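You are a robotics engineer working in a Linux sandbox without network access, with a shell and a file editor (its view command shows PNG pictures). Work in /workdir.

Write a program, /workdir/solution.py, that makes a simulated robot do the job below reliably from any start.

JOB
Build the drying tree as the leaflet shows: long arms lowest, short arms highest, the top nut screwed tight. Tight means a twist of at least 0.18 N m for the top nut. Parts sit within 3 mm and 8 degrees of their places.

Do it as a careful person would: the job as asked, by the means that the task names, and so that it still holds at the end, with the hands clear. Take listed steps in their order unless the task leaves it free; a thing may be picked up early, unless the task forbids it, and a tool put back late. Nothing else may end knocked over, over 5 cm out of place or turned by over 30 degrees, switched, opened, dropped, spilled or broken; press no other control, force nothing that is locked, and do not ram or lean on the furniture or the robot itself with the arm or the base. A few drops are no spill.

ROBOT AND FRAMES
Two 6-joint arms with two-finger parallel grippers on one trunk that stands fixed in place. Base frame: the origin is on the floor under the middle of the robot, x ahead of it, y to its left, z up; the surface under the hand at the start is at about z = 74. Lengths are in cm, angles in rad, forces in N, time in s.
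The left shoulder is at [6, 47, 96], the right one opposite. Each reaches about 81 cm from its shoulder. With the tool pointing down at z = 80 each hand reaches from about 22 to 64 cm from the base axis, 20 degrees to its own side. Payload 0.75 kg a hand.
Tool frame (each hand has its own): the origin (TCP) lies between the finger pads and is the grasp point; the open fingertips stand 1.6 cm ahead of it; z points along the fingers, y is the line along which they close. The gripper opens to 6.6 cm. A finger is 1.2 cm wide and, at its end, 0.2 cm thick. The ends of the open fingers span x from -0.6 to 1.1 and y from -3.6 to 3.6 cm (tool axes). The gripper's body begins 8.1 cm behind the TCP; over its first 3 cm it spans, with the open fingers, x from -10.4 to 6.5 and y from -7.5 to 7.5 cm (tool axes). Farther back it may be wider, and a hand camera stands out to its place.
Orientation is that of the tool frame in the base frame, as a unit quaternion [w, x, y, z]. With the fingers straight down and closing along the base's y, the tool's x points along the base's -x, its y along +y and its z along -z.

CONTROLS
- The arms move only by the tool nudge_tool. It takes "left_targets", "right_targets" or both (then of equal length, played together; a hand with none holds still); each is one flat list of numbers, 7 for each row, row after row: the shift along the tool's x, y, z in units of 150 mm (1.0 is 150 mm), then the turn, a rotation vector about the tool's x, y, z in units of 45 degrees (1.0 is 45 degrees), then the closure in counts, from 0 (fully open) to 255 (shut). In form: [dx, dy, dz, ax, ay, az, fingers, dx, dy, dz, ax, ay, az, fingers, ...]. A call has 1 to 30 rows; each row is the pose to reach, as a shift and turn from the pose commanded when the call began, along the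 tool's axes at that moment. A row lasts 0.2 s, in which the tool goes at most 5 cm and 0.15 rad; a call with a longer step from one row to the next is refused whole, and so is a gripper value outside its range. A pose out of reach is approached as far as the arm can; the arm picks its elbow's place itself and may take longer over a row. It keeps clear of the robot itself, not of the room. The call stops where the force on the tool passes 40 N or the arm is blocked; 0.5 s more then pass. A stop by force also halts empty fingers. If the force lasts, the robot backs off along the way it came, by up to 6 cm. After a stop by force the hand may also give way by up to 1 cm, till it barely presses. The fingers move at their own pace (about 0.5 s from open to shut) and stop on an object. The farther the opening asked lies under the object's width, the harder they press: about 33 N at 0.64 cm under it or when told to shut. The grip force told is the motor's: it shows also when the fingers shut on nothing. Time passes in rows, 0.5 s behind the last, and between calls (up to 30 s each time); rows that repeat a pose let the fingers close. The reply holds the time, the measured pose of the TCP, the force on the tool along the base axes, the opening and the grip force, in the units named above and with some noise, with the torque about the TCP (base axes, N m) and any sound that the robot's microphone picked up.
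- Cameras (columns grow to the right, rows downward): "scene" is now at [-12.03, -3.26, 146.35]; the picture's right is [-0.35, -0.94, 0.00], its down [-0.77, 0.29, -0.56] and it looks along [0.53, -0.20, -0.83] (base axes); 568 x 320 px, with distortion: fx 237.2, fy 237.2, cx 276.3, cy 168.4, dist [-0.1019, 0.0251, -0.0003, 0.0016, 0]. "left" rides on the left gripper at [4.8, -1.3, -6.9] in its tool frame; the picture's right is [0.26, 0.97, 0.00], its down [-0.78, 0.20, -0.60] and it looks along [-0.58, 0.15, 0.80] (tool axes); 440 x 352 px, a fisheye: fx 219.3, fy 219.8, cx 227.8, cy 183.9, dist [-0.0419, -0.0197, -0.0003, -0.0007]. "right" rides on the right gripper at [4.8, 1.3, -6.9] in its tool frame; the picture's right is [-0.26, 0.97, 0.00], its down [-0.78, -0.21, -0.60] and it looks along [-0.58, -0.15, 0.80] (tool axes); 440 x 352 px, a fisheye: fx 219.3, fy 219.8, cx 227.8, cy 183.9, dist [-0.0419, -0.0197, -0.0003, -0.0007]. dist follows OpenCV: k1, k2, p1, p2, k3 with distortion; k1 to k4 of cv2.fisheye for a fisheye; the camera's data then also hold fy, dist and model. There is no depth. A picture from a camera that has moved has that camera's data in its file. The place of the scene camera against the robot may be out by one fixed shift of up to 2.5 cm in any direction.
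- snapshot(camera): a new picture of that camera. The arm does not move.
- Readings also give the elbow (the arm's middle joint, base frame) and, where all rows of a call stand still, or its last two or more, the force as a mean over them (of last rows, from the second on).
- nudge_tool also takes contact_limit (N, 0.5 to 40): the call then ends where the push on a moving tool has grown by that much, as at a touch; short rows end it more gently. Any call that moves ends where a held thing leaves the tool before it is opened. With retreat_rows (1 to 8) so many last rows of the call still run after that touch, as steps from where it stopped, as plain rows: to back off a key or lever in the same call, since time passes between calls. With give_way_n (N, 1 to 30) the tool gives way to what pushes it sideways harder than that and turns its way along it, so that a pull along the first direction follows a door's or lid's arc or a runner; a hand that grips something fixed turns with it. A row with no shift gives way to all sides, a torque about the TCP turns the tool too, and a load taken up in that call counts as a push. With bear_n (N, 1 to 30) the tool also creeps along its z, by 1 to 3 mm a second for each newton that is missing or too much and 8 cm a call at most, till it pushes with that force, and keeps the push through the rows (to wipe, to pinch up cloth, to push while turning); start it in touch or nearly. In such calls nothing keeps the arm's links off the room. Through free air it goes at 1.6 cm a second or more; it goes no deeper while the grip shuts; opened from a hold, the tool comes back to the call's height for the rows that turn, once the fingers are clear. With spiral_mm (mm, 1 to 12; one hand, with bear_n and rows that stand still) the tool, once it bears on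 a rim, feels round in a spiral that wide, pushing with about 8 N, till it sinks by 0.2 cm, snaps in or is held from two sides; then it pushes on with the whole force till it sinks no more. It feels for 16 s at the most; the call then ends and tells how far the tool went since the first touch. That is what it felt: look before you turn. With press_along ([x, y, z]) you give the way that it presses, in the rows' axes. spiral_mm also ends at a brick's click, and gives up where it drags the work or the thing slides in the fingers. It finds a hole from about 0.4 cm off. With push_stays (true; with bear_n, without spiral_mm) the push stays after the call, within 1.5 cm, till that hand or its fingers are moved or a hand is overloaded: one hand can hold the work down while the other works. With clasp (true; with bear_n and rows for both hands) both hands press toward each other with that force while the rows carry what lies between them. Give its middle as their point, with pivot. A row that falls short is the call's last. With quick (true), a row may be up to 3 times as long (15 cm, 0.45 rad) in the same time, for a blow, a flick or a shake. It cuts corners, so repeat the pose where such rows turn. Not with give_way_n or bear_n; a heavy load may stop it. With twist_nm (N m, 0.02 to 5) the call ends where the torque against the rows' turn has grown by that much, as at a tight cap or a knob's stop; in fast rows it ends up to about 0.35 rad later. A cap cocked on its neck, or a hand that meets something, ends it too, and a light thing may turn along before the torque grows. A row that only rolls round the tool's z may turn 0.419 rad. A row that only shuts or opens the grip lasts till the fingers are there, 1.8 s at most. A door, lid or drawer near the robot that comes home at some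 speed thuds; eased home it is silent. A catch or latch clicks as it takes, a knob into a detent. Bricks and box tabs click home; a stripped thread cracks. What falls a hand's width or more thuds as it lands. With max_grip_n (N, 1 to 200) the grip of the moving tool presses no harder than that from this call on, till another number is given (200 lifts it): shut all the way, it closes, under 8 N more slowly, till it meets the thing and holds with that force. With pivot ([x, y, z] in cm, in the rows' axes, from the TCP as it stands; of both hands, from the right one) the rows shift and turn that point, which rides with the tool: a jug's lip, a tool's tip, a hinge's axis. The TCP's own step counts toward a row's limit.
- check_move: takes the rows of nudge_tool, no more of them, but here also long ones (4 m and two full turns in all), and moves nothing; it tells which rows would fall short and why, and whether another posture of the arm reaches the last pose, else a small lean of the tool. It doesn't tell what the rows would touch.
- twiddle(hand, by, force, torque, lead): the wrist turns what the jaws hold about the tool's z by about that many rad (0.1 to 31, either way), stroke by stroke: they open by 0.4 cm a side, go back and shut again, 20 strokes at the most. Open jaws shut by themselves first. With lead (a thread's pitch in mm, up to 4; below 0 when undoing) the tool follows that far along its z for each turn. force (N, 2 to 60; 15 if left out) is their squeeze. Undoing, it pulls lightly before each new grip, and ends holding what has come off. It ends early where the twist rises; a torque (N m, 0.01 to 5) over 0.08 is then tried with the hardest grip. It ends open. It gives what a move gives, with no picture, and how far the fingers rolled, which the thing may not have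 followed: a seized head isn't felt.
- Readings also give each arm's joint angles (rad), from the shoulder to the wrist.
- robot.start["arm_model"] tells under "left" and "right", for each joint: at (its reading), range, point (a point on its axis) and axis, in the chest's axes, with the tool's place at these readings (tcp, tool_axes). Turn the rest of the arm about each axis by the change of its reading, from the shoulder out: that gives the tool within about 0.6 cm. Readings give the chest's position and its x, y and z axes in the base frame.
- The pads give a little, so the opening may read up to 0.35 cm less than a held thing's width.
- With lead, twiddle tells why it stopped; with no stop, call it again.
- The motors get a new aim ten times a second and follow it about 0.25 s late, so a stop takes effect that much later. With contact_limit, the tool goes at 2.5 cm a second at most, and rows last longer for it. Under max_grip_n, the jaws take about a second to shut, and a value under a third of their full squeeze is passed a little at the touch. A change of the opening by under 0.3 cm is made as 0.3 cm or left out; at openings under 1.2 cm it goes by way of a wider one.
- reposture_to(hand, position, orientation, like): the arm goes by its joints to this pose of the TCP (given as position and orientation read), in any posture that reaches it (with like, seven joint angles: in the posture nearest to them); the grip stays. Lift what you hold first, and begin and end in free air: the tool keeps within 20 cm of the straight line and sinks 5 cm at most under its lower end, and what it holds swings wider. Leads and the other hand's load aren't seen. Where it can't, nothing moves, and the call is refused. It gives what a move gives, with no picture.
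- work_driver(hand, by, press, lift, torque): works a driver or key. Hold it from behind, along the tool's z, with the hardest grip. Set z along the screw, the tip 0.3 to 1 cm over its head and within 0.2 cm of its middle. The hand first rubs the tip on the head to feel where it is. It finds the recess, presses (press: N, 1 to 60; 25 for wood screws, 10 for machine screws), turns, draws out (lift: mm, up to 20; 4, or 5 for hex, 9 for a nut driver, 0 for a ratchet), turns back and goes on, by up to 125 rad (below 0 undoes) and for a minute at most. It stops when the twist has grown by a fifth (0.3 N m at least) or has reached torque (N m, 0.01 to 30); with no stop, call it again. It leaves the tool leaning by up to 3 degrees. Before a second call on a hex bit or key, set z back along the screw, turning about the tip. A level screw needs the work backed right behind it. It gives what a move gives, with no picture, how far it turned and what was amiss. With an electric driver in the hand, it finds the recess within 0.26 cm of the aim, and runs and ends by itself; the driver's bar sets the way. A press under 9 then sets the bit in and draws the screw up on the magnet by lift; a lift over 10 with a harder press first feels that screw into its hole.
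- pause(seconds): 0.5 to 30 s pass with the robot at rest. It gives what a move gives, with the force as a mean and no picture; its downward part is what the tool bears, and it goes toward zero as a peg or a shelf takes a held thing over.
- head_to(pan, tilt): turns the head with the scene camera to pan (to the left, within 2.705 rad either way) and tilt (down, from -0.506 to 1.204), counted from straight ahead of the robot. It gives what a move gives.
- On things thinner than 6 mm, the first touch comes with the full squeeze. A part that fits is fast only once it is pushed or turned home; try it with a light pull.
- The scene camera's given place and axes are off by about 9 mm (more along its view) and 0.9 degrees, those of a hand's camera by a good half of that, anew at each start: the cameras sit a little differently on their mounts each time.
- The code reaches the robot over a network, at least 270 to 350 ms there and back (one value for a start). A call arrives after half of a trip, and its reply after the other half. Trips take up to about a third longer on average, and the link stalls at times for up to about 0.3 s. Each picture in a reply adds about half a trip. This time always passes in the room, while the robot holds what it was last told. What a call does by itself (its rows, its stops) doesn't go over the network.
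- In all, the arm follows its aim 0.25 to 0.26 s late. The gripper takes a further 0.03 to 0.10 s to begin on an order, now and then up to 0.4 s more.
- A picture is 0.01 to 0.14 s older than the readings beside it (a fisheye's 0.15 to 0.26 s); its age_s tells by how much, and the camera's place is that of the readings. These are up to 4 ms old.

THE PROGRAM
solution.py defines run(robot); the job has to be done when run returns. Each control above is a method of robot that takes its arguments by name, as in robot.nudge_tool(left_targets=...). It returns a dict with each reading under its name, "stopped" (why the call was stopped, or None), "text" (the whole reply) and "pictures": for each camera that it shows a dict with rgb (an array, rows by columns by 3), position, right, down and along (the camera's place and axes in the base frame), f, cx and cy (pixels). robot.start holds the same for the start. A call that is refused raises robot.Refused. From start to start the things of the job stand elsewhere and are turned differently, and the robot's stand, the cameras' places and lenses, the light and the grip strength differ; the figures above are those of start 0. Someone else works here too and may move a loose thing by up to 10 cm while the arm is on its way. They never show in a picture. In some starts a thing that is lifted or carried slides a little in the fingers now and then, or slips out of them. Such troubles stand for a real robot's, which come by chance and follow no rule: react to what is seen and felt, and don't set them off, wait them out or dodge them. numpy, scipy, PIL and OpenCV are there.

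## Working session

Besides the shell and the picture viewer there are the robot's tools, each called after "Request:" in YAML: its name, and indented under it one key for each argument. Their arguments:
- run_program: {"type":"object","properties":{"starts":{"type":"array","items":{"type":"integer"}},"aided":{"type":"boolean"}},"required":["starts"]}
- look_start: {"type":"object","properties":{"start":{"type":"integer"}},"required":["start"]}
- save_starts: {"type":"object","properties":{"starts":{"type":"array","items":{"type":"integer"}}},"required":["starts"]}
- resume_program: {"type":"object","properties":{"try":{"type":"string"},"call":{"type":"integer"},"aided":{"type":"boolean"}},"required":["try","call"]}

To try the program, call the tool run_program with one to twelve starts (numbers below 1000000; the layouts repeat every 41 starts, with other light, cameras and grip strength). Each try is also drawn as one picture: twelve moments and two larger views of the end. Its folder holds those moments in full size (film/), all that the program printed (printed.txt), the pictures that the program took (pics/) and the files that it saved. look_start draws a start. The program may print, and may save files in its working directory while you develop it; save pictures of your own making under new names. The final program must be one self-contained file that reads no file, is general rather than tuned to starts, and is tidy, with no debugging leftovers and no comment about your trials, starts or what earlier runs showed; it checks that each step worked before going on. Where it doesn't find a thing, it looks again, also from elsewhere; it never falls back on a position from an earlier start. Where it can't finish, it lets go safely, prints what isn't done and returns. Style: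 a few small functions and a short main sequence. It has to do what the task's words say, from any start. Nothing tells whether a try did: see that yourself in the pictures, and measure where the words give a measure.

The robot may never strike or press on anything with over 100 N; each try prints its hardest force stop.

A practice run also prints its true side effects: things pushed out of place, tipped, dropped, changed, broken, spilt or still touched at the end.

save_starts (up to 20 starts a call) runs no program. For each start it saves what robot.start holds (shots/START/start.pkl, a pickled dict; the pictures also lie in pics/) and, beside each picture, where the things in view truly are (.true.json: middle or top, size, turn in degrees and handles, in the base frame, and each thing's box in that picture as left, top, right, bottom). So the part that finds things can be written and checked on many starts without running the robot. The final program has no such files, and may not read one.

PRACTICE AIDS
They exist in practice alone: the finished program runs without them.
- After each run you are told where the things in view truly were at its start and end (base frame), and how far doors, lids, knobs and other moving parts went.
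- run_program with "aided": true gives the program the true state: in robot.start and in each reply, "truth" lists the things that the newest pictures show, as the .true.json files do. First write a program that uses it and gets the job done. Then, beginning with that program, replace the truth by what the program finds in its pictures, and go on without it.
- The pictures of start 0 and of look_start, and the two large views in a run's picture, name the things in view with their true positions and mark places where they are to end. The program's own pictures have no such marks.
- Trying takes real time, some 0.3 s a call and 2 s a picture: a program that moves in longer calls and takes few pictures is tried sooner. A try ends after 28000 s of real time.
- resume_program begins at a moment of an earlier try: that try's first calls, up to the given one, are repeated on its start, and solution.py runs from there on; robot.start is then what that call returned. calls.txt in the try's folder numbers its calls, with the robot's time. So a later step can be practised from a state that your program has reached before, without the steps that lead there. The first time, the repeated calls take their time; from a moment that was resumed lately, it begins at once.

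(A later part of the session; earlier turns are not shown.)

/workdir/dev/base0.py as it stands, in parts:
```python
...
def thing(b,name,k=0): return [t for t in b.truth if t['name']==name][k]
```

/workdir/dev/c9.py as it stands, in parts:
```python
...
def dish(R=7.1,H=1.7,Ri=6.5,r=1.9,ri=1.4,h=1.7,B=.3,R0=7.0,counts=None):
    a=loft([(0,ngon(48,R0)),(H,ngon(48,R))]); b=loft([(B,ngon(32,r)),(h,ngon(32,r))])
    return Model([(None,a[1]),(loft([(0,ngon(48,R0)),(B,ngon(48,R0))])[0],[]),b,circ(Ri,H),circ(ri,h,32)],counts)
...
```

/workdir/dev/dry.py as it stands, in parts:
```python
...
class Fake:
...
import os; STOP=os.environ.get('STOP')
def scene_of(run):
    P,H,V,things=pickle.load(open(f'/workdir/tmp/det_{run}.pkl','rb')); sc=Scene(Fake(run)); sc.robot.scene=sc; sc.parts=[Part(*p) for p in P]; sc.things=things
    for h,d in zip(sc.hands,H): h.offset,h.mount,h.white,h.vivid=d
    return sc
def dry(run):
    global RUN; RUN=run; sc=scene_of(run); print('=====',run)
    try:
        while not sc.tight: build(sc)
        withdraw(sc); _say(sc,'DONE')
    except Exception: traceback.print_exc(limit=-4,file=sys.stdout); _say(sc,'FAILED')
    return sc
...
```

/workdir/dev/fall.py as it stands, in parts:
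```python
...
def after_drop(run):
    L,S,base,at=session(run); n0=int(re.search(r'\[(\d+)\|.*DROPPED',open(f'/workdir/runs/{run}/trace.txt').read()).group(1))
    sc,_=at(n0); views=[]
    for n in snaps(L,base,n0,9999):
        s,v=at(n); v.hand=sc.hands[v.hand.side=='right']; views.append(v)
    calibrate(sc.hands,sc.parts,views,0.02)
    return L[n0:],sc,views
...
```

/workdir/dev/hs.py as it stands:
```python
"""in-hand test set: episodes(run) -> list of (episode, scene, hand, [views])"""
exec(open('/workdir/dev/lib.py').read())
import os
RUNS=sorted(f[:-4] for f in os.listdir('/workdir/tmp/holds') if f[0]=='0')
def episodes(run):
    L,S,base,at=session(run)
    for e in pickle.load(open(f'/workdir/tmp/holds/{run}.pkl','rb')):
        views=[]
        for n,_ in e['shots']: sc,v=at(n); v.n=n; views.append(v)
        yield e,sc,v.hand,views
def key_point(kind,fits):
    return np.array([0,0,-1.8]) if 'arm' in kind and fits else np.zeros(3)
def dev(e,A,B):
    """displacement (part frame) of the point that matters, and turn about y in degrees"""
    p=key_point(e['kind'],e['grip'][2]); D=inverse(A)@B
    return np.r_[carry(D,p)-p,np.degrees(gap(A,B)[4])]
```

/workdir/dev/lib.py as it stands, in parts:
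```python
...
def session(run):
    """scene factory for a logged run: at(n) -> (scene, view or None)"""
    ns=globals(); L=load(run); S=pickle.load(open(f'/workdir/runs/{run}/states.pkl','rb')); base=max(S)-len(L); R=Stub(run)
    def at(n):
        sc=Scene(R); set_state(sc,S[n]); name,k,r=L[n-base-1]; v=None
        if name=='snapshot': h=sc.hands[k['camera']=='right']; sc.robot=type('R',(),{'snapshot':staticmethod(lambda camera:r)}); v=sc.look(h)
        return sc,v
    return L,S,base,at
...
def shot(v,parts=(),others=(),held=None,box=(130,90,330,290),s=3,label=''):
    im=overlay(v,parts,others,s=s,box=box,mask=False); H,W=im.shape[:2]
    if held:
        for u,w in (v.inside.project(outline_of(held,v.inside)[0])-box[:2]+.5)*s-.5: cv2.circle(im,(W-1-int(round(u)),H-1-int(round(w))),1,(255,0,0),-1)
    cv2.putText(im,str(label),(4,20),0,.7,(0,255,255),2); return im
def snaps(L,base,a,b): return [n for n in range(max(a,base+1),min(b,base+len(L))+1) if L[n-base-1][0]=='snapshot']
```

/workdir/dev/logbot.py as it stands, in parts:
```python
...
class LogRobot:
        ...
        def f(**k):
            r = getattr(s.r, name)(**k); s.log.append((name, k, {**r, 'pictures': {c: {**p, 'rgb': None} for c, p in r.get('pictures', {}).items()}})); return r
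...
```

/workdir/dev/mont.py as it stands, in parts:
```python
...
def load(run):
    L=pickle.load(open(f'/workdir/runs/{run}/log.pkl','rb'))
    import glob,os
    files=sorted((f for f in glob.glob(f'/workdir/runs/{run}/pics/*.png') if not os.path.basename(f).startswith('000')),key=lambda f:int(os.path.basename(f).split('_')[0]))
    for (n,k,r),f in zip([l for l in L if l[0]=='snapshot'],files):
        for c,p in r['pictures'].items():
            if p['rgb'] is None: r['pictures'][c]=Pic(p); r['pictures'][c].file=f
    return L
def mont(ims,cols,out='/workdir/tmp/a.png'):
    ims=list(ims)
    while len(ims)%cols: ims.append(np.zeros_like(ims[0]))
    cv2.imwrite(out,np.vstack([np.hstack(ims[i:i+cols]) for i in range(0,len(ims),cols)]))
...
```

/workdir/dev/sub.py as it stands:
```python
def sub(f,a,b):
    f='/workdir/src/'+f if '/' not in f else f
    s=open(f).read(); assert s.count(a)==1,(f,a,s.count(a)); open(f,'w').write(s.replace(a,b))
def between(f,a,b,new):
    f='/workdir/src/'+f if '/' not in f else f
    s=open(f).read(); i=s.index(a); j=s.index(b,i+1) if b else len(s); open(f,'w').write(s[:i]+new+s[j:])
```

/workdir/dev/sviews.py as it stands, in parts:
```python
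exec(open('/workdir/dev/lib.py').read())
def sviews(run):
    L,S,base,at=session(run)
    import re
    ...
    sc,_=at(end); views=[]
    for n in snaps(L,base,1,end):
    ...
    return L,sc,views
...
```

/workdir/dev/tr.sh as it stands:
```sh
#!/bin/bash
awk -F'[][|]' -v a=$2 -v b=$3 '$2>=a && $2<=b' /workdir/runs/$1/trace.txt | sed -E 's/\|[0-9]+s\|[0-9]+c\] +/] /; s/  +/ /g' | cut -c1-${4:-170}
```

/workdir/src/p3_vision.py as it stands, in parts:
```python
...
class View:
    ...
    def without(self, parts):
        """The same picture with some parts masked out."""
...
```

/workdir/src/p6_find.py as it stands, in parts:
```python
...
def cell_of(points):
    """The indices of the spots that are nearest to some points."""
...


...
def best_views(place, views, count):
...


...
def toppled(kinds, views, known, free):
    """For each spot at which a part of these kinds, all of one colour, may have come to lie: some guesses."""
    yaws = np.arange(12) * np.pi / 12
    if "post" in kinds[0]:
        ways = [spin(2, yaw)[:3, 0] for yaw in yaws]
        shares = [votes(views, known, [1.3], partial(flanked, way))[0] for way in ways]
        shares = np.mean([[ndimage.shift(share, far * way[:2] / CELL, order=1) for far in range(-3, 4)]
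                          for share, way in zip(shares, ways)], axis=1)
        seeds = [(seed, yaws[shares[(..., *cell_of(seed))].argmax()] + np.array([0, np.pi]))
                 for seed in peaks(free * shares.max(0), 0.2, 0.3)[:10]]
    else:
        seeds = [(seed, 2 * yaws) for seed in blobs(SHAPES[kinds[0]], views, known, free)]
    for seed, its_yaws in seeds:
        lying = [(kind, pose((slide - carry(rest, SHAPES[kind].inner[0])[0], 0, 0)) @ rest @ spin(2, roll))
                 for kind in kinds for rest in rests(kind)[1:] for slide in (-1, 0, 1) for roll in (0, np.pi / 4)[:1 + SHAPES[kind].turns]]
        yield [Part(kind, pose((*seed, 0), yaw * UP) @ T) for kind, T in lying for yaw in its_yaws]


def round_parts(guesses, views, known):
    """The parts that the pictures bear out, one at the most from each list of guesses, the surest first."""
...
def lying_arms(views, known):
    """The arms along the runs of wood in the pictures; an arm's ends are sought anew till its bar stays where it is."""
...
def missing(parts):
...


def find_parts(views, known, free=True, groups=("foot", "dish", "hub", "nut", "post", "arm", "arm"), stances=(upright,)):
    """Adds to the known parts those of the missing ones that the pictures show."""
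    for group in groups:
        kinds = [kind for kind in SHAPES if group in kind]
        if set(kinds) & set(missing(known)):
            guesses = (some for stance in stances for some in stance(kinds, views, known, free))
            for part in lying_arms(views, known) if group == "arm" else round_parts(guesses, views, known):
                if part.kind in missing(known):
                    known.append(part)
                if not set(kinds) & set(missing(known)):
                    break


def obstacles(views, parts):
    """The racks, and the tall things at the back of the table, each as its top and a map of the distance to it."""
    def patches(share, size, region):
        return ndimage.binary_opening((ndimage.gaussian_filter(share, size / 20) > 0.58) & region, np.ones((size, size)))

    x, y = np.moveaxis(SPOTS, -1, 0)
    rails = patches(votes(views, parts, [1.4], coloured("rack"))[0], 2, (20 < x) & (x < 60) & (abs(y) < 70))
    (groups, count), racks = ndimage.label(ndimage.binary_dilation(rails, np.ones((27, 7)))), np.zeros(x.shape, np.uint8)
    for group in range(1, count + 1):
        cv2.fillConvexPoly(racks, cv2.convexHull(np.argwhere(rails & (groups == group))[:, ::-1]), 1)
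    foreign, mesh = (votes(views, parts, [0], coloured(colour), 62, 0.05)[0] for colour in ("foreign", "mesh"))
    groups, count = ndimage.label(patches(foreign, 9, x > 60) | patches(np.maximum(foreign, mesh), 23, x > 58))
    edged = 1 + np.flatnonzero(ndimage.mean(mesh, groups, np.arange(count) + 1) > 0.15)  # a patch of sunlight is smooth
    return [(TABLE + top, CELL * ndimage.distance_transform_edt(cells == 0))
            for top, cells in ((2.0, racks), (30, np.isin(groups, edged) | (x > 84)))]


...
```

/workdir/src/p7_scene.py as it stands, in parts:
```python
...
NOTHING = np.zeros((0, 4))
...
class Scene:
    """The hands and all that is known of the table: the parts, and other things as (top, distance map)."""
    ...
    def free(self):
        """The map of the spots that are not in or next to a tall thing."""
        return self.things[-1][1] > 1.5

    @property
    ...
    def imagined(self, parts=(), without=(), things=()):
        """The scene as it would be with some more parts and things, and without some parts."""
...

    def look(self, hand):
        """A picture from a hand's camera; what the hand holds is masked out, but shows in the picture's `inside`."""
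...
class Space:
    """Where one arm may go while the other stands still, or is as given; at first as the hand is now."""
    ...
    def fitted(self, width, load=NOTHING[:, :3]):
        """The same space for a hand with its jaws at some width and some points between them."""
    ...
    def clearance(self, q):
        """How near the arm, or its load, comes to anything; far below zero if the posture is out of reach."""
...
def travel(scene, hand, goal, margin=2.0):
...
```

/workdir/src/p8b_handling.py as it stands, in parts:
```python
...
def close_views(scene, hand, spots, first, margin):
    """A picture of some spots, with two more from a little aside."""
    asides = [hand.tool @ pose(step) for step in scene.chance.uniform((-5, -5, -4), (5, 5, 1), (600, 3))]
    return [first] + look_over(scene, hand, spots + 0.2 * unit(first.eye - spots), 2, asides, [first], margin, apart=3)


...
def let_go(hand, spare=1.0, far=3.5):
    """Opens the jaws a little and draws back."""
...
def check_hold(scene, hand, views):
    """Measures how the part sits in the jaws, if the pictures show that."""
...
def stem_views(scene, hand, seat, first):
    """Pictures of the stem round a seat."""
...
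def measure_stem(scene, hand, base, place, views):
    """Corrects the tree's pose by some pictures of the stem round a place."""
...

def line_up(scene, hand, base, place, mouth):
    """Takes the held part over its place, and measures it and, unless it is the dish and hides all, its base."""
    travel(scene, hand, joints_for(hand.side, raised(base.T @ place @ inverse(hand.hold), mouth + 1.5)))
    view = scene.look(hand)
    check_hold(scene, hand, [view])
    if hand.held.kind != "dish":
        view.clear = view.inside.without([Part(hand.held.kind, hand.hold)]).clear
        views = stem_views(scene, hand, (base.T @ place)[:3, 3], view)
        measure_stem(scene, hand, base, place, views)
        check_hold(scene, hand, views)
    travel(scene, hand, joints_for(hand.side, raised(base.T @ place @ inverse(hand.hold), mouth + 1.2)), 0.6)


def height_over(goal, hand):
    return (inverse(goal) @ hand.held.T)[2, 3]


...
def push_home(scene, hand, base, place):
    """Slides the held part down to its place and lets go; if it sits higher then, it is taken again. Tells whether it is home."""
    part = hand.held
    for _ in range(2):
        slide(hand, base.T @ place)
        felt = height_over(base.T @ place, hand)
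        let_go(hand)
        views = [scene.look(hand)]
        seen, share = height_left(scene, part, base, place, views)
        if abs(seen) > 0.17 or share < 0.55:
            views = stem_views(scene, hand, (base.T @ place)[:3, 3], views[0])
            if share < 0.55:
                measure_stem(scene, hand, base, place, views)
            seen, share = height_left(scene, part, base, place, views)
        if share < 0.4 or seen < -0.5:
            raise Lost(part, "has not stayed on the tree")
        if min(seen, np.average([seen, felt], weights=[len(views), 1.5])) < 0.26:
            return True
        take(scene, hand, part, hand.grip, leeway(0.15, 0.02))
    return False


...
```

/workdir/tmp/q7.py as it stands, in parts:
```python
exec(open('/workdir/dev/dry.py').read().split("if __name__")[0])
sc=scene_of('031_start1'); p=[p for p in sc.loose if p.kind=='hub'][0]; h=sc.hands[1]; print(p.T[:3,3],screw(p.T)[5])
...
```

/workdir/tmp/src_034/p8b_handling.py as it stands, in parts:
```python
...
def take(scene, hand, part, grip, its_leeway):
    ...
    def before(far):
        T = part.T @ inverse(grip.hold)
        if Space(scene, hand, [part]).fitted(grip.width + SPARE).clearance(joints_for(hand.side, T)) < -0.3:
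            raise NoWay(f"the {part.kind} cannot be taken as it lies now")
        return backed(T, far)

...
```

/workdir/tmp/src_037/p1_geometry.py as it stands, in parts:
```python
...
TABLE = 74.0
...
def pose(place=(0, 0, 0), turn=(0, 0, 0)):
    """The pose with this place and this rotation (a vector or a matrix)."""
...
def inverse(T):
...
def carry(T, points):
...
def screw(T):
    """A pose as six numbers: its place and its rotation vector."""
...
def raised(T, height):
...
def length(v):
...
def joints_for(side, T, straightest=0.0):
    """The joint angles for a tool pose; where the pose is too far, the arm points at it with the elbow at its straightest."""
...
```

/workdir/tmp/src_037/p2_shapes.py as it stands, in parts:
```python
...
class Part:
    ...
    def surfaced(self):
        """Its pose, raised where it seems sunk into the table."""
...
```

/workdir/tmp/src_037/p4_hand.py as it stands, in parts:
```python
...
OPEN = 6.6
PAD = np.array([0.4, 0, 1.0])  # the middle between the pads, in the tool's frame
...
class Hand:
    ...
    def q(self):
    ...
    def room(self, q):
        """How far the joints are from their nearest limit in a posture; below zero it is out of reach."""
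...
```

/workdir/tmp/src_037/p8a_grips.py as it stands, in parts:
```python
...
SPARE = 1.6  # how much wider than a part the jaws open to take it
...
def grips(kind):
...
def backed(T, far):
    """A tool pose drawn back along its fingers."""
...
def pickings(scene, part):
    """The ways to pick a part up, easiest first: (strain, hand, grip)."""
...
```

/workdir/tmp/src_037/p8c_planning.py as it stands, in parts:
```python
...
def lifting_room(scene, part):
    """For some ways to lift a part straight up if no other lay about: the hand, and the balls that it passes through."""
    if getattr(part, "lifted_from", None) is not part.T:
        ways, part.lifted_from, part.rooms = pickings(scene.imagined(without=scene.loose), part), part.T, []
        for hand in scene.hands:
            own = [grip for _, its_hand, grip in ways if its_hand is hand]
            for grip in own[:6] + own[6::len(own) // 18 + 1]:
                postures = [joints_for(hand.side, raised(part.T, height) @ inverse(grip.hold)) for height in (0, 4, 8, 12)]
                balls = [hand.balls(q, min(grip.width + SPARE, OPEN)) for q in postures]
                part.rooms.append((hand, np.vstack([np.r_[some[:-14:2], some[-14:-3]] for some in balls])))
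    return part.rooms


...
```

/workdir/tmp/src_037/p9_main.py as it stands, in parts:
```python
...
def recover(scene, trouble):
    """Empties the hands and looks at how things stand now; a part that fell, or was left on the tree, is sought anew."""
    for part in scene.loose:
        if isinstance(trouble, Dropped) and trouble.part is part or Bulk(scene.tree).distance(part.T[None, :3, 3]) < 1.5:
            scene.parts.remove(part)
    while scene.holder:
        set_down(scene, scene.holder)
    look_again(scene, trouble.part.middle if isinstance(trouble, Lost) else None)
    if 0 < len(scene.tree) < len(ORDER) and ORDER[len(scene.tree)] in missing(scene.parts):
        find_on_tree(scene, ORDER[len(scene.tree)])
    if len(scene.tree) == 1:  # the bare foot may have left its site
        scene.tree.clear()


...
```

View /workdir/tmp/a.png

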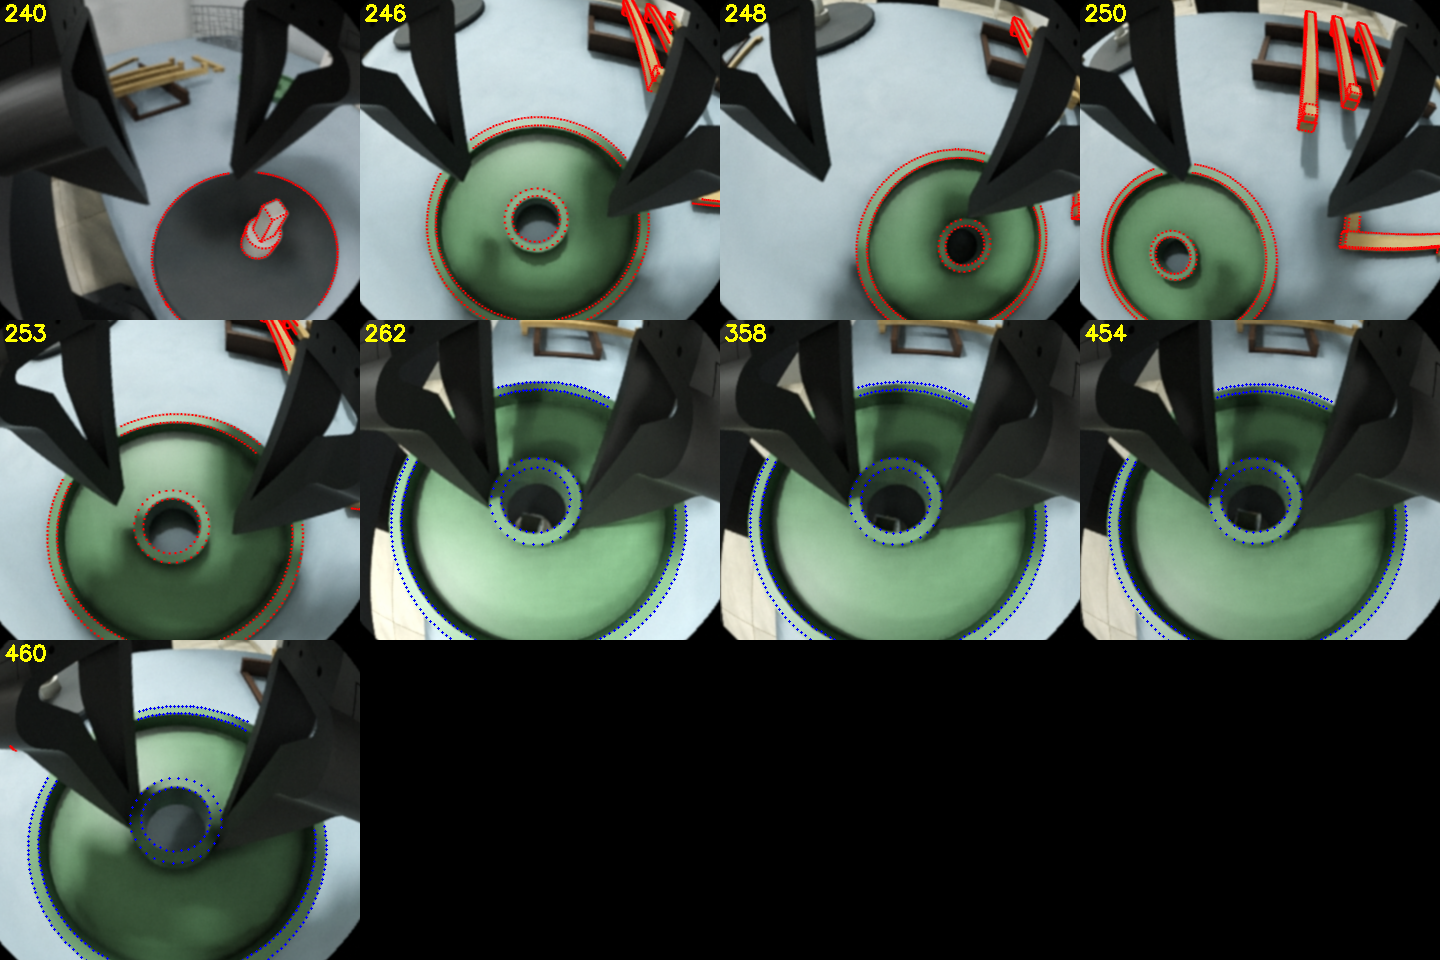

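```bash
cd /workdir && cat > tmp/e.py <<'EOF'
exec(open('/workdir/dev/sub.py').read())
sub('p8b_handling.py','''    """A picture of some spots, with two more from a little aside."""
    asides = [hand.tool @ pose(step) for step in scene.chance.uniform((-5, -5, -4), (5, 5, 1), (600, 3))]
''','''    """A picture of some spots, with two more from a little aside, or from far enough to see past the dish."""
    far = 14 if hand.held and hand.held.kind == "dish" else 5
    asides = [hand.tool @ pose(step) for step in scene.chance.uniform((-far, -far, -4), (far, far, 1), (600, 3))]
''')
between('p8b_handling.py','def line_up(','def height_over','''def line_up(scene, hand, base, place, mouth):
    """Takes the held part over its place, and measures it and its base."""
    travel(scene, hand, joints_for(hand.side, raised(base.T @ place @ inverse(hand.hold), mouth + 1.5)))
    view = scene.look(hand)
    check_hold(scene, hand, [view])
    view.clear = view.inside.without([Part(hand.held.kind, hand.hold)]).clear
    views = stem_views(scene, hand, (base.T @ place)[:3, 3], view)
    measure_stem(scene, hand, base, place, views)
    check_hold(scene, hand, views)
    travel(scene, hand, joints_for(hand.side, raised(base.T @ place @ inverse(hand.hold), mouth + 1.2)), 0.6)


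''')
EOF
python3 tmp/e.py; cat > tmp/t.py <<'EOF'
exec(open('/workdir/dev/lib.py').read())
L,S,base,at=session('037_start27')
for n in (91,948):
    sc,_=at(n); p=min(sc.loose,key=lambda p:length(p.middle-[60,3,75])); print(n,p.kind,p.middle,np.degrees(screw(p.T)[3:]),len(pickings(sc,p)),len(pickings(sc.imagined(without=sc.parts),p)))
    for hand in sc.hands:
        sp=Space(sc,hand,[p],NOTHING); R=[]
        for g in grips('hub'):
            T=p.surfaced@inverse(g.hold)
            if T[2,2]<-.5:
                qs=[joints_for(hand.side,X) for X in (T,backed(T,4.5),raised(T,3))]; f=sp.fitted(g.width+SPARE)
                R.append((min(hand.room(q) for q in qs),np.degrees(np.arccos(-T[2,2])),*[f.clearance(q) for q in qs],*qs[0],*carry(inverse(g.hold),PAD)))
        R.sort(reverse=True); print(hand.side,np.degrees(hand.offset)); print(np.array(R[:5]))
print([ (t,d[cell_of(p.middle)]) for t,d in sc.things])
EOF
python3 tmp/t.py
```

```text
91 hub [59.79  2.16 74.98] [-0.01  0.    2.29] 1 1
left [ 0.77 -0.01 -0.75 -0.27 -0.22 -4.58]
[[ 0.02 33.76  0.42  4.16  3.42  0.69  1.18  0.69  0.05  0.68 -0.09  0.   -0.    1.15]
 [-0.05 54.43 -9.    2.08  2.69  0.9   1.26  0.7  -1.08  0.84  1.57 -0.9   0.    1.25]
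 [-0.08 45.84 -9.    2.46  2.92  0.87  1.29  0.56 -0.8   0.91  1.3  -0.9   0.    1.25]
 [-0.09 45.01  0.43 -9.    3.43  0.68  1.08  1.    0.16  0.28 -0.2   0.    0.    1.15]
 [-0.09 56.25 -9.    1.85  2.49  0.89  1.3   0.65 -1.11  0.84  1.57 -0.    0.    1.15]]
right [-0.24  0.23 -0.83 -2.02  3.72  0.09]
[[-0.04 44.99  0.43 -9.    2.87  0.72  1.22  0.71  0.18  0.44 -0.23 -0.    0.    1.15]
 [-0.07 44.99 -1.2  -9.    0.35  0.72  1.2   0.77  0.2   0.4   2.89 -0.    0.    1.15]
 [-0.1  45.83  0.53 -9.    2.45  0.72  1.16  0.83  0.22  0.36 -0.28 -0.64 -0.64  1.25]
 [-0.19 22.51 -9.   -9.   -9.    0.82  1.39  0.2  -0.28  1.82 -0.82  0.   -0.    1.15]
 [-0.19 22.51 -9.   -9.   -9.    0.82  1.39  0.2  -0.29  1.83  2.31  0.   -0.    1.15]]
948 hub [59.79  2.16 74.98] [-0.01  0.    2.29] 0 1
left [ 0.77 -0.01 -0.75 -0.27 -0.22 -4.58]
[[ 0.02 33.76  0.42  0.04  2.42  0.69  1.18  0.69  0.05  0.68 -0.09  0.   -0.    1.15]
 [-0.05 54.43 -9.   -3.49 -2.64  0.9   1.26  0.7  -1.08  0.84  1.57 -0.9   0.    1.25]
 [-0.08 45.84 -9.   -2.27 -1.64  0.87  1.29  0.56 -0.8   0.91  1.3  -0.9   0.    1.25]
 [-0.09 45.01  0.43 -9.    1.05  0.68  1.08  1.    0.16  0.28 -0.2   0.    0.    1.15]
 [-0.09 56.25 -9.   -3.61 -2.59  0.89  1.3   0.65 -1.11  0.84  1.57 -0.    0.    1.15]]
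right [-0.24  0.23 -0.83 -2.02  3.72  0.09]
[[-0.04 44.99 -3.4  -9.   -2.44  0.72  1.22  0.71  0.18  0.44 -0.23 -0.    0.    1.15]
 [-0.07 44.99 -3.28 -9.   -2.06  0.72  1.2   0.77  0.2   0.4   2.89 -0.    0.    1.15]
 [-0.1  45.83 -2.2  -9.   -2.5   0.72  1.16  0.83  0.22  0.36 -0.28 -0.64 -0.64  1.25]
 [-0.19 22.51 -9.   -9.   -9.    0.82  1.39  0.2  -0.28  1.82 -0.82  0.   -0.    1.15]
 [-0.19 22.51 -9.   -9.   -9.    0.82  1.39  0.2  -0.29  1.83  2.31  0.   -0.    1.15]]
[(76.0, np.float64(26.84771871127974)), (104.0, np.float64(10.4))]
```

```bash
cd /workdir && cat > tmp/t.py <<'EOF'
exec(open('/workdir/dev/lib.py').read())
ims=[]
for run,a,n,kind in (('037_start19',1322,1353,'short arm'),('037_start26',1050,1087,'top post')):
    L,S,base,at=session(run); sc,_=at(n)
    p=min([p for p in sc.loose if p.kind==kind],key=lambda p:length(p.middle-sc.tree[0].middle)); print(run,[(q.kind,q.middle) for q in sc.loose],p.T,sc.tree[0].middle)
    vs=[at(k)[1] for k in snaps(L,base,a+1,n)]
    for v in best_views(p.middle,vs,4): ims.append(shot(v,[p],sc.parts,None,(40,0,400,352),1))
mont(ims,4)
EOF
python3 tmp/t.py
```

```text
037_start19 [('nut', array([ 48.42, -43.56,  75.86])), ('short arm', array([ 53.12, -10.28,  74.35]))] [[-0.67  0.03  0.74 56.82]
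 [-0.74 -0.03 -0.67 -5.94]
 [ 0.   -1.    0.04 74.33]
 [ 0.    0.    0.    1.  ]] [33.68 -9.66 76.47]
037_start26 [('hub', array([56.35, 48.31, 75.  ])), ('nut', array([51.86, 23.02, 75.85])), ('short arm', array([32.76, 46.04, 76.56])), ('short arm', array([43.15, 46.04, 74.63])), ('short arm', array([ 31.62, -35.34,  76.54])), ('short arm', array([ 55.13, -30.43,  74.62])), ('top post', array([ 37.17, -33.13,  75.18]))] [[ -0.03   0.97  -0.22  38.38]
 [ -0.06  -0.22  -0.97 -27.83]
 [ -1.    -0.01   0.07  74.81]
 [  0.     0.     0.     1.  ]] [31.03  7.66 76.79]
```

View /workdir/tmp/a.png

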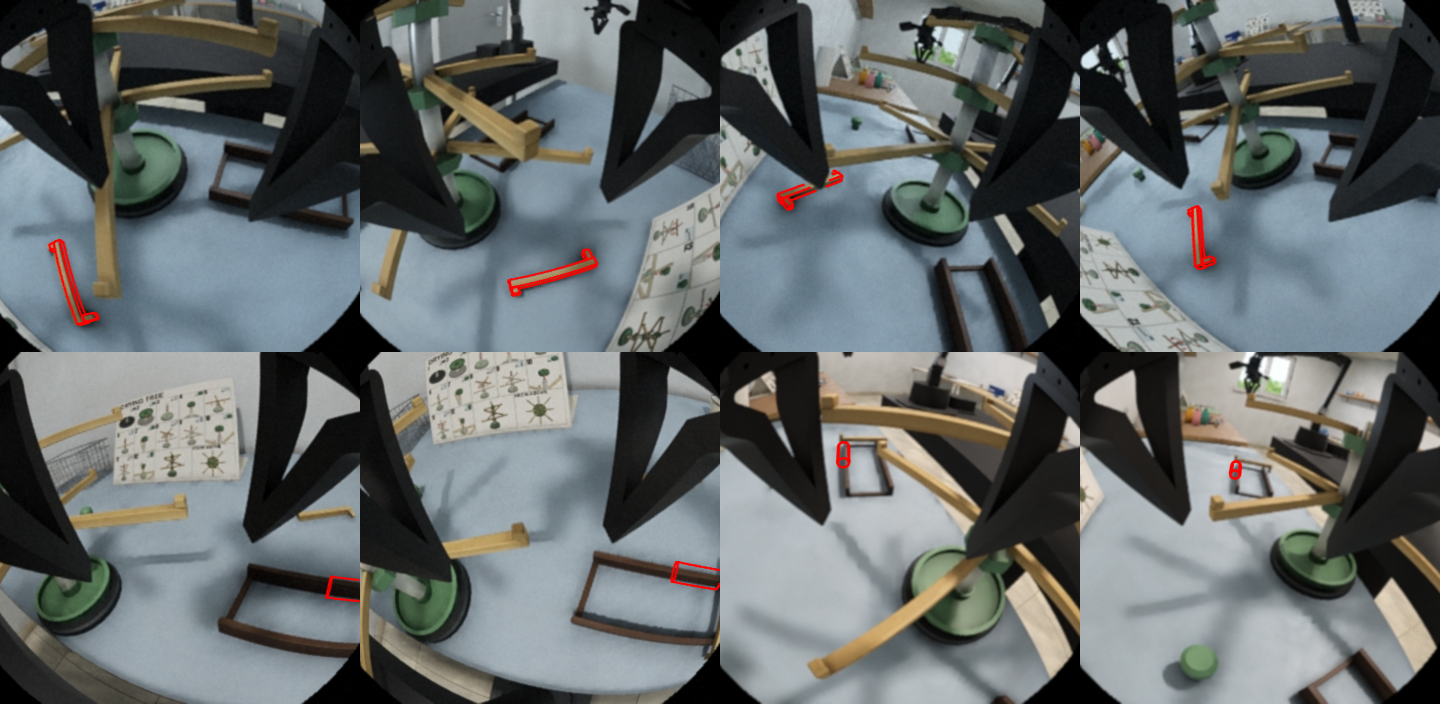

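```bash
cd /workdir && for f in runs/03[2347]*/trace.txt; do grep -B12 -A4 "Dropped" $f | grep -E "Dropped|take |handover|^--" | sed -E 's/\|[0-9]+s\|[0-9]+c\] +/] /' | cut -c1-140 | sed "s|^|${f:5:11} |"; done 2>/dev/null | head -70
```

```text
033_start10 [424] take long arm@36,20 left tilt 0 w1.2 - at [14.8  0.   0.8]
033_start10 [436] TROUBLE Dropped: the long arm has slipped from the left hand  <build add_part fetch hand_over travel follow play>
033_start10 [465] take long arm@37,24 left tilt 23 w1.2 - at [14.8  0.   0.9]
033_start10 --
033_start10 [1076] take short arm@37,35 left tilt 35 w1.2 fit at [0.5 0.  0.8]
033_start10 [1087] TROUBLE Dropped: the short arm has slipped from the left hand  <build add_part put_on line_up travel follow play>
033_start10 [1103] take short arm@39,38 left tilt 34 w1.2 fit at [0.5 0.  0.8]
033_start6/ [1001] handover True (268 grips)
033_start6/ [1007] take medium arm@29,25(up -0.7) left tilt 8 w1.2 - at [ 5.5 -0.   0.3]
033_start6/ [1022] handover True (113 grips)
033_start6/ [1025] take medium arm@37,16(up 0.4) right tilt 43 w1.2 fit at [0.5 0.  0.8]
033_start6/ [1038] TROUBLE Dropped: the medium arm has slipped from the right hand  <build add_part fetch hand_over let_go jaws play>
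033_start6/ [1070] take medium arm@37,24(up -1.0) left tilt 6 w1.2 - at [ 5.5 -0.   0.4]
033_start8/ [876] take short arm@32,40 left tilt 34 w1.2 fit at [0.5 0.  0.8]
033_start8/ [885] TROUBLE Dropped: the short arm has slipped from the left hand  <build add_part fetch lift glide shift play>
033_start8/ [901] take short arm@32,37 left tilt 34 w1.2 fit at [0.5 0.  0.8]
034_start11 [623] take long arm@35,9,87(up 0.9) right tilt 19 w1.2 fit at [0.5 0.  0.8]
034_start11 [649] take long arm@56,1,84(up 0.9) right tilt 20 w1.2 fit at [0.5 0.  0.8]
034_start11 [667] TROUBLE Dropped: the long arm has slipped from the right hand  <build add_part fetch hand_over let_go jaws play>
034_start11 [701] take hub@53,-24,75 right tilt 0 w5.9 fit at [0.  0.  1.2]
037_start21 [545] take long arm@37,15,77 left tilt 23 w1.2 - at [14.8  0.   0.9]
037_start21 [563] TROUBLE Dropped: the long arm has slipped from the left hand  <build add_part fetch hand_over travel follow play>
037_start21 [592] take long arm@37,15,77 left tilt 23 w1.2 - at [14.8  0.   0.9]
037_start37 [770] take medium arm@28,31,77 left tilt 12 w1.2 fit at [0.5 0.  0.8]
037_start37 [785] TROUBLE Dropped: the medium arm has slipped from the left hand  <build add_part put_on line_up travel follow play>
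037_start37 [800] take medium arm@27,30,77 left tilt 35 w1.2 fit at [0.5 0.  0.8]
037_start37 --
037_start37 [947] take hub@70,-43,75 right tilt 23 w5.9 fit at [ 0.  -0.   1.1]
037_start37 [964] TROUBLE Dropped: the hub has slipped from the right hand  <build add_part fetch lift glide shift play>
037_start37 [985] take hub@70,-43,75 right tilt 23 w5.9 fit at [ 0.  -0.   1.1]
037_start37 --
037_start37 [1025] take short arm@28,-42,77 right tilt 12 w1.2 fit at [0.5 0.  0.8]
037_start37 [1042] TROUBLE Dropped: the short arm has slipped from the right hand  <build add_part fetch lift glide shift play>
037_start37 [1059] take short arm@29,-42,77 right tilt 11 w1.2 fit at [0.5 0.  0.8]
```

```bash
cd /workdir && cat > tmp/t.py <<'EOF'
exec(open('/workdir/dev/hs.py').read())
Z=pickle.load(open('/workdir/tmp/seat.pkl','rb'))
for kind in ('dish','post','top post','hub','long arm','medium arm','short arm'):
    D=np.array([screw(z['D']) for z in Z.values() if z['e']['kind']==kind]); P=np.array([z['pecks'] for z in Z.values() if z['e']['kind']==kind])
    print(kind,len(D),'xy',np.sort(length(D[:,:2]))[-6:],'z',np.sort(D[:,2])[[0,1,-2,-1]],'pecks',np.sort(P)[-8:])
EOF
python3 tmp/t.py; dev/tr.sh 037_start20 1455 1480; dev/tr.sh 037_start28 225 300 | grep -v near
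```

```text
dish 16 xy [0.17 0.2  0.22 0.23 0.23 0.31] z [-0.16 -0.07  0.38  0.43] pecks [ 3  4  5  5  8  8 17 29]
post 30 xy [0.25 0.26 0.3  0.34 0.44 0.76] z [-0.11 -0.04  0.29  0.31] pecks [2 2 2 3 4 5 6 7]
top post 15 xy [0.2  0.2  0.21 0.27 0.34 0.42] z [-0.26 -0.1   0.08  0.08] pecks [2 3 3 3 3 5 7 8]
hub 45 xy [0.25 0.26 0.3  0.3  0.34 0.59] z [-0.15 -0.12  0.16  1.03] pecks [3 3 4 4 5 5 8 9]
long arm 53 xy [0.27 0.3  0.31 0.32 0.36 0.39] z [-0.11 -0.11  0.24  0.27] pecks [1 1 1 1 3 3 8 8]
medium arm 52 xy [0.51 0.52 0.52 0.57 0.63 0.75] z [-0.15 -0.11  0.23  0.43] pecks [1 1 1 1 2 6 7 8]
short arm 47 xy [0.6  0.61 0.63 0.73 0.94 1.19] z [-0.11 -0.06  0.31  0.39] pecks [1 1 1 1 2 2 2 4]
[1456] hold share 0.72/1 pad [ 0.02 -0.01 0.03] turn [ 0. -0.3 0.1] w 1.08
[1461] hold share 0.78/1 pad [ 0.03 -0.01 -0.04] turn [0. 0.2 0. ] w 1.08
[1469] put medium arm@52,-3,75
[1471] take medium arm@52,-3,75 right tilt 30 w1.2 - at [11.8 0. 0.8]
[1475] near medium arm [-1.68 -0.11 -0.08] [-0. 0. 0.1] share 0.55/1
[1479] near medium arm [-2.44 -0.12 -0.32] [-0.4 -1. 0.4] share 0.78/3
[1479] TROUBLE NoWay: the medium arm cannot be taken as it lies now <build add_part fetch lift take_from_table take before>
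[232] taken pad off [0. 0.05 0.08] turn [-0. 0.8 0. ] w 1.1
[237] hold share 0.68/1 pad [-0.01 -0.2 -0.03] turn [-0.1 0.8 0. ] w 1.1
[241] hold share 0.70/3 pad [-0.01 -0.04 0.03] turn [-0.1 0. 0. ] w 1.1
[242] lined up right tilt 24 room 0.56
[242] base moved [ 0.1 -0.01 0.01] [ 0.4 -0.7 0.4] tilt [-0.4 -0.5] share 0.89/3
[270] thread False pecks 14 5,4,-1 2,7,-1 9,-2,1 -8,14,0 -1,-9,-0 18,13,6 -20,1,5 14,-13,5 -3,20,3 1,-21,5 31,17,12 -15,8,8 9,-10,5 2,35,9
[275] hold share 0.73/1 pad [ 0.01 -0.01 0. ] turn [ 0. -0.2 -0. ] w 1.1
[279] hold share 0.70/3 pad [-0.01 -0.01 0.01] turn [-0.1 0. 0. ] w 1.1
[281] lined up right tilt 25 room 0.58
[281] base moved [ 0.01 -0.01 0.01] [ 0. -0. -0.7] tilt [-0.4 -0.5] share 0.91/3
[284] thread True pecks 1 -5,-10,-75 >-4,-17,-138
[288] slid [-0.09 0.15 0.02] [0.1 0.2 0. ] F [-3.82 -7.98 2.28]
[292] height left -0.05 share 0.85 views 1
[292] 4 hub
[292] take hub@49,-22,75 right tilt 11 w5.9 fit at [ 0. -0. 1.2]
```

```bash
cd /workdir && cat > tmp/e.py <<'EOF'
exec(open('/workdir/dev/sub.py').read())
sub('p7_scene.py','''        """The map of the spots that are not in or next to a tall thing."""
        return self.things[-1][1] > 1.5
''','''        """The map of the spots that are neither in a thing nor next to a tall one."""
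        return np.all([distance > 0.05 * (top - TABLE) for top, distance in self.things], axis=0)
''')
sub('p8c_planning.py','''                postures = [joints_for(hand.side, raised(part.T, height) @ inverse(grip.hold)) for height in (0, 4, 8, 12)]
                balls = [hand.balls(q, min(grip.width + SPARE, OPEN)) for q in postures]
''','''                T = part.T @ inverse(grip.hold)
                tools = [backed(T, 4.5), *(raised(T, height) for height in (0, 4, 8, 12))]
                balls = [hand.balls(joints_for(hand.side, tool), min(grip.width + SPARE, OPEN)) for tool in tools]
''')
sub('p8b_handling.py','''        felt = height_over(base.T @ place, hand)
        let_go(hand)
''','''        *astray, felt = (inverse(base.T @ place) @ part.T)[:3, 3]
        if length(astray) > 0.9 and felt > 0.6:
            break
        let_go(hand)
''')
sub('/workdir/dev/dry.py','''def scene_of(run):
    P,H,V,things=pickle.load(open(f'/workdir/tmp/det_{run}.pkl','rb')); sc=Scene(Fake(run))''','''def scene_of(run):
    P,H,V,things=pickle.load(open(f'/workdir/tmp/det_{run}.pkl','rb')); sc=Scene(Fake(run.rstrip('d')))''')
EOF
python3 tmp/e.py; cat > tmp/t.py <<'EOF'
exec(open('/workdir/dev/sviews.py').read().split("if __name__")[0])
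exec(open('/workdir/dev/fall.py').read().split("if __name__")[0].split('\n',1)[1])
def save(name,sc): pickle.dump(([(p.kind,p.T) for p in sc.parts],[(h.offset,h.mount,h.white,h.vivid) for h in sc.hands],None,sc.things),open(f'/workdir/tmp/det_{name}.pkl','wb'))
for run in sys.argv[1:]:
    L,sc,views=sviews(run); sc.things=things=obstacles(views,sc.parts); save(run,sc); print(run,dict(missing(sc.parts)))
    if run.startswith('036'):
        del L,views
        L,sc,views=after_drop(run); sc.things=things
        find_parts(views,sc.parts,sc.free,stances=(upright,toppled)); print('  dropped',dict(missing(sc.parts))); save(run+'d',sc)
    del L,views
EOF
cp tmp/t.py dev/mkdet.py; export OMP_NUM_THREADS=1 OPENBLAS_NUM_THREADS=1; (python3 dev/mkdet.py 036_start{19,20,22} 034_start{11,12,13,14} 037_start{21,26,27} & python3 dev/mkdet.py 036_start{23,24,25} 034_start{15,16,17,18} 037_start{28,37,40}; wait); ls tmp/det_* | tr '\n' ' '; cat dev/dsum.sh
```

```text
036_start19 {}
  dropped {}
036_start20 {}
  dropped {}
036_start22 {}
  dropped {}
034_start11 {}
034_start12 {}
034_start13 {}
034_start14 {}
037_start21 {}
037_start26 {}
037_start27 {}
036_start23 {}
  dropped {'post': 1}
036_start24 {}
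  dropped {}
036_start25 {}
  dropped {}
034_start15 {}
034_start16 {'short arm': 1}
034_start17 {}
034_start18 {}
037_start28 {}
037_start37 {}
037_start40 {}
tmp/det_010_start12.pkl tmp/det_010_start17.pkl tmp/det_010_start2.pkl tmp/det_010_start3.pkl tmp/det_010_start37.pkl tmp/det_010_start40.pkl tmp/det_031_start0.pkl tmp/det_031_start1.pkl tmp/det_031_start17.pkl tmp/det_031_start2.pkl tmp/det_031_start3.pkl tmp/det_031_start4.pkl tmp/det_031_start5.pkl tmp/det_031_start6.pkl tmp/det_034_start11.pkl tmp/det_034_start12.pkl tmp/det_034_start13.pkl tmp/det_034_start14.pkl tmp/det_034_start15.pkl tmp/det_034_start16.pkl tmp/det_034_start17.pkl tmp/det_034_start18.pkl tmp/det_036_start19.pkl tmp/det_036_start19d.pkl tmp/det_036_start20.pkl tmp/det_036_start20d.pkl tmp/det_036_start22.pkl tmp/det_036_start22d.pkl tmp/det_036_start23.pkl tmp/det_036_start23d.pkl tmp/det_036_start24.pkl tmp/det_036_start24d.pkl tmp/det_036_start25.pkl tmp/det_036_start25d.pkl tmp/det_037_start21.pkl tmp/det_037_start26.pkl tmp/det_037_start27.pkl tmp/det_037_start28.pkl tmp/det_037_start37.pkl tmp/det_037_start40.pkl  tmp/det_old: det_010_start12.pkl det_010_start17.pkl det_010_start2.pkl det_010_start3.pkl det_010_start37.pkl det_010_start40.pkl det_031_start0.pkl det_031_start1.pkl det_031_start17.pkl det_031_start2.pkl det_031_start3.pkl det_031_start4.pkl det_031_start5.pkl det_031_start6.pkl #!/bin/bash
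for f in "$@"; do echo "$(basename $f): $(tail -1 $f) takes $(grep -c '  take' $f) hand $(grep -c 'handover True' $f)/$(grep -c 'handover' $f) put $(grep -c '  put' $f) trouble $(grep -c TROUBLE $f) clear $(grep -c '!!' $f) left $(grep -c 'lined up left' $f) $(grep -o 'site.*' $f | head -1)"; grep TROUBLE $f | head -2; done
```

```bash
cd /workdir && export OMP_NUM_THREADS=1 OPENBLAS_NUM_THREADS=1; (python3 dev/fall2.py 036_start23 > tmp/f1.txt 2>&1 &
python3 dev/fall2.py 036_start24 > tmp/f2.txt 2>&1; wait); cat tmp/f1.txt tmp/f2.txt
```

```text
036_start23 survey 38
      foot 37,-9 u1.0 0.84
      dish 58,2 u1.0 0.81
      hub 50,-31 u1.0 0.81 | hub 49,-52 u1.0 0.80 | hub 61,-23 u1.0 0.79
      nut 59,-40 u1.0 0.84
      top post 59,-52 u1.0 0.63 | post 63,-30 u1.0 0.59 | post 66,-38 u1.0 0.58
   missing {} 11s
      hub 48,-30 u1.0 0.85
      nut 67,-35 u-1.0 0.69
      post 76,-41 u0.0 0.70 | top post 60,-31 u0.0 0.61
  dropped 54s {'post': 1} ['BAD post [55.8, -32.6, 75.3] d=[20.32 -8.35  0.12] tilt 89/90 yaw 17', 'BAD post [76.0, -40.7, 75.3] d=[ 0.12 -0.25  0.12] tilt 89/90 yaw -36']
036_start24 survey 38
      foot 49,1 u1.0 0.80
      dish 56,20 u1.0 0.88
      hub 51,-28 u1.0 0.89 | hub 62,-45 u1.0 0.89 | hub 49,-16 u1.0 0.87
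      nut 63,-23 u1.0 0.80
      top post 72,-25 u1.0 0.78 | post 57,-17 u1.0 0.72 | post 63,-18 u1.0 0.65
   missing {} 11s
      hub 51,-28 u1.0 0.88
      nut 63,-23 u1.0 0.92
      post 55,-10 u0.0 0.84 | top post 72,-25 u1.0 0.80 | post 75,-20 u0.0 0.75
  dropped 53s {} ['BAD post [55.1, -9.5, 75.6] d=[-0.58 -0.07 -0.05] tilt 87/87 yaw 18', 'BAD post [75.8, -20.3, 75.3] d=[-0.6  -0.07 -0.02] tilt 89/90 yaw 45']
```

```bash
cd /workdir && cat > tmp/e.py <<'EOF'
exec(open('/workdir/dev/sub.py').read())
between('p6_find.py','''    for group in groups:
        kinds''','def obstacles','''    for group in groups:
        if kinds := [kind for kind in missing(known) if group in kind]:
            guesses = (some for stance in stances for some in stance(kinds, views, known, free))
            for part in lying_arms(views, known) if group == "arm" else round_parts(guesses, views, known):
                if part.kind in missing(known):
                    known.append(part)
                if not set(kinds) & set(missing(known)):
                    break


''')
sub('p6_find.py','''    yaws = np.arange(12) * np.pi / 12
    if "post" in kinds[0]:
''','''    yaws, slides = np.arange(12) * np.pi / 12, (-2.4, -1.2, 0, 1.2, 2.4) if "post" in kinds[0] else (-1, 0, 1)
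    if "post" in kinds[0]:
''')
sub('p6_find.py','for slide in (-1, 0, 1) for roll','for slide in slides for roll')
sub('p9_main.py','''    """Empties the hands and looks at how things stand now; a part that fell, or was left on the tree, is sought anew."""
    for part in scene.loose:
        if isinstance(trouble, Dropped) and trouble.part is part or Bulk''','''    """Empties the hands and looks at how things stand now; a part that fell, was lost twice or was left on the tree is sought anew."""
    if isinstance(trouble, Lost):
        scene.tries[trouble.part, Lost] += 1 + isinstance(trouble, Dropped)
    for part in scene.loose:
        if scene.tries[part, Lost] > 1 or Bulk''')
EOF
python3 tmp/e.py; cat > dev/drun.sh <<'EOF'
#!/bin/bash
# dry runs of the named det files, two at a time
cd /workdir; export OMP_NUM_THREADS=1 OPENBLAS_NUM_THREADS=1; mkdir -p tmp/dry
printf '%s\n' "$@" | xargs -P2 -I{} sh -c 'timeout 900 python3 dev/dry.py {} > tmp/dry/{} 2>&1'
for r in "$@"; do dev/dsum.sh tmp/dry/$r; done | sed -E 's/ from \[.*//' | cut -c1-150
EOF
chmod +x dev/drun.sh; export OMP_NUM_THREADS=1 OPENBLAS_NUM_THREADS=1; python3 dev/mkdet.py 036_start23; dev/drun.sh 036_start{19,20,22,23,24,25}d
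```

```text
036_start23 {}
  dropped {}
Still running in the background as job /tmp/bash_jobs.1000/b9edab525308 (pid 5648).
```

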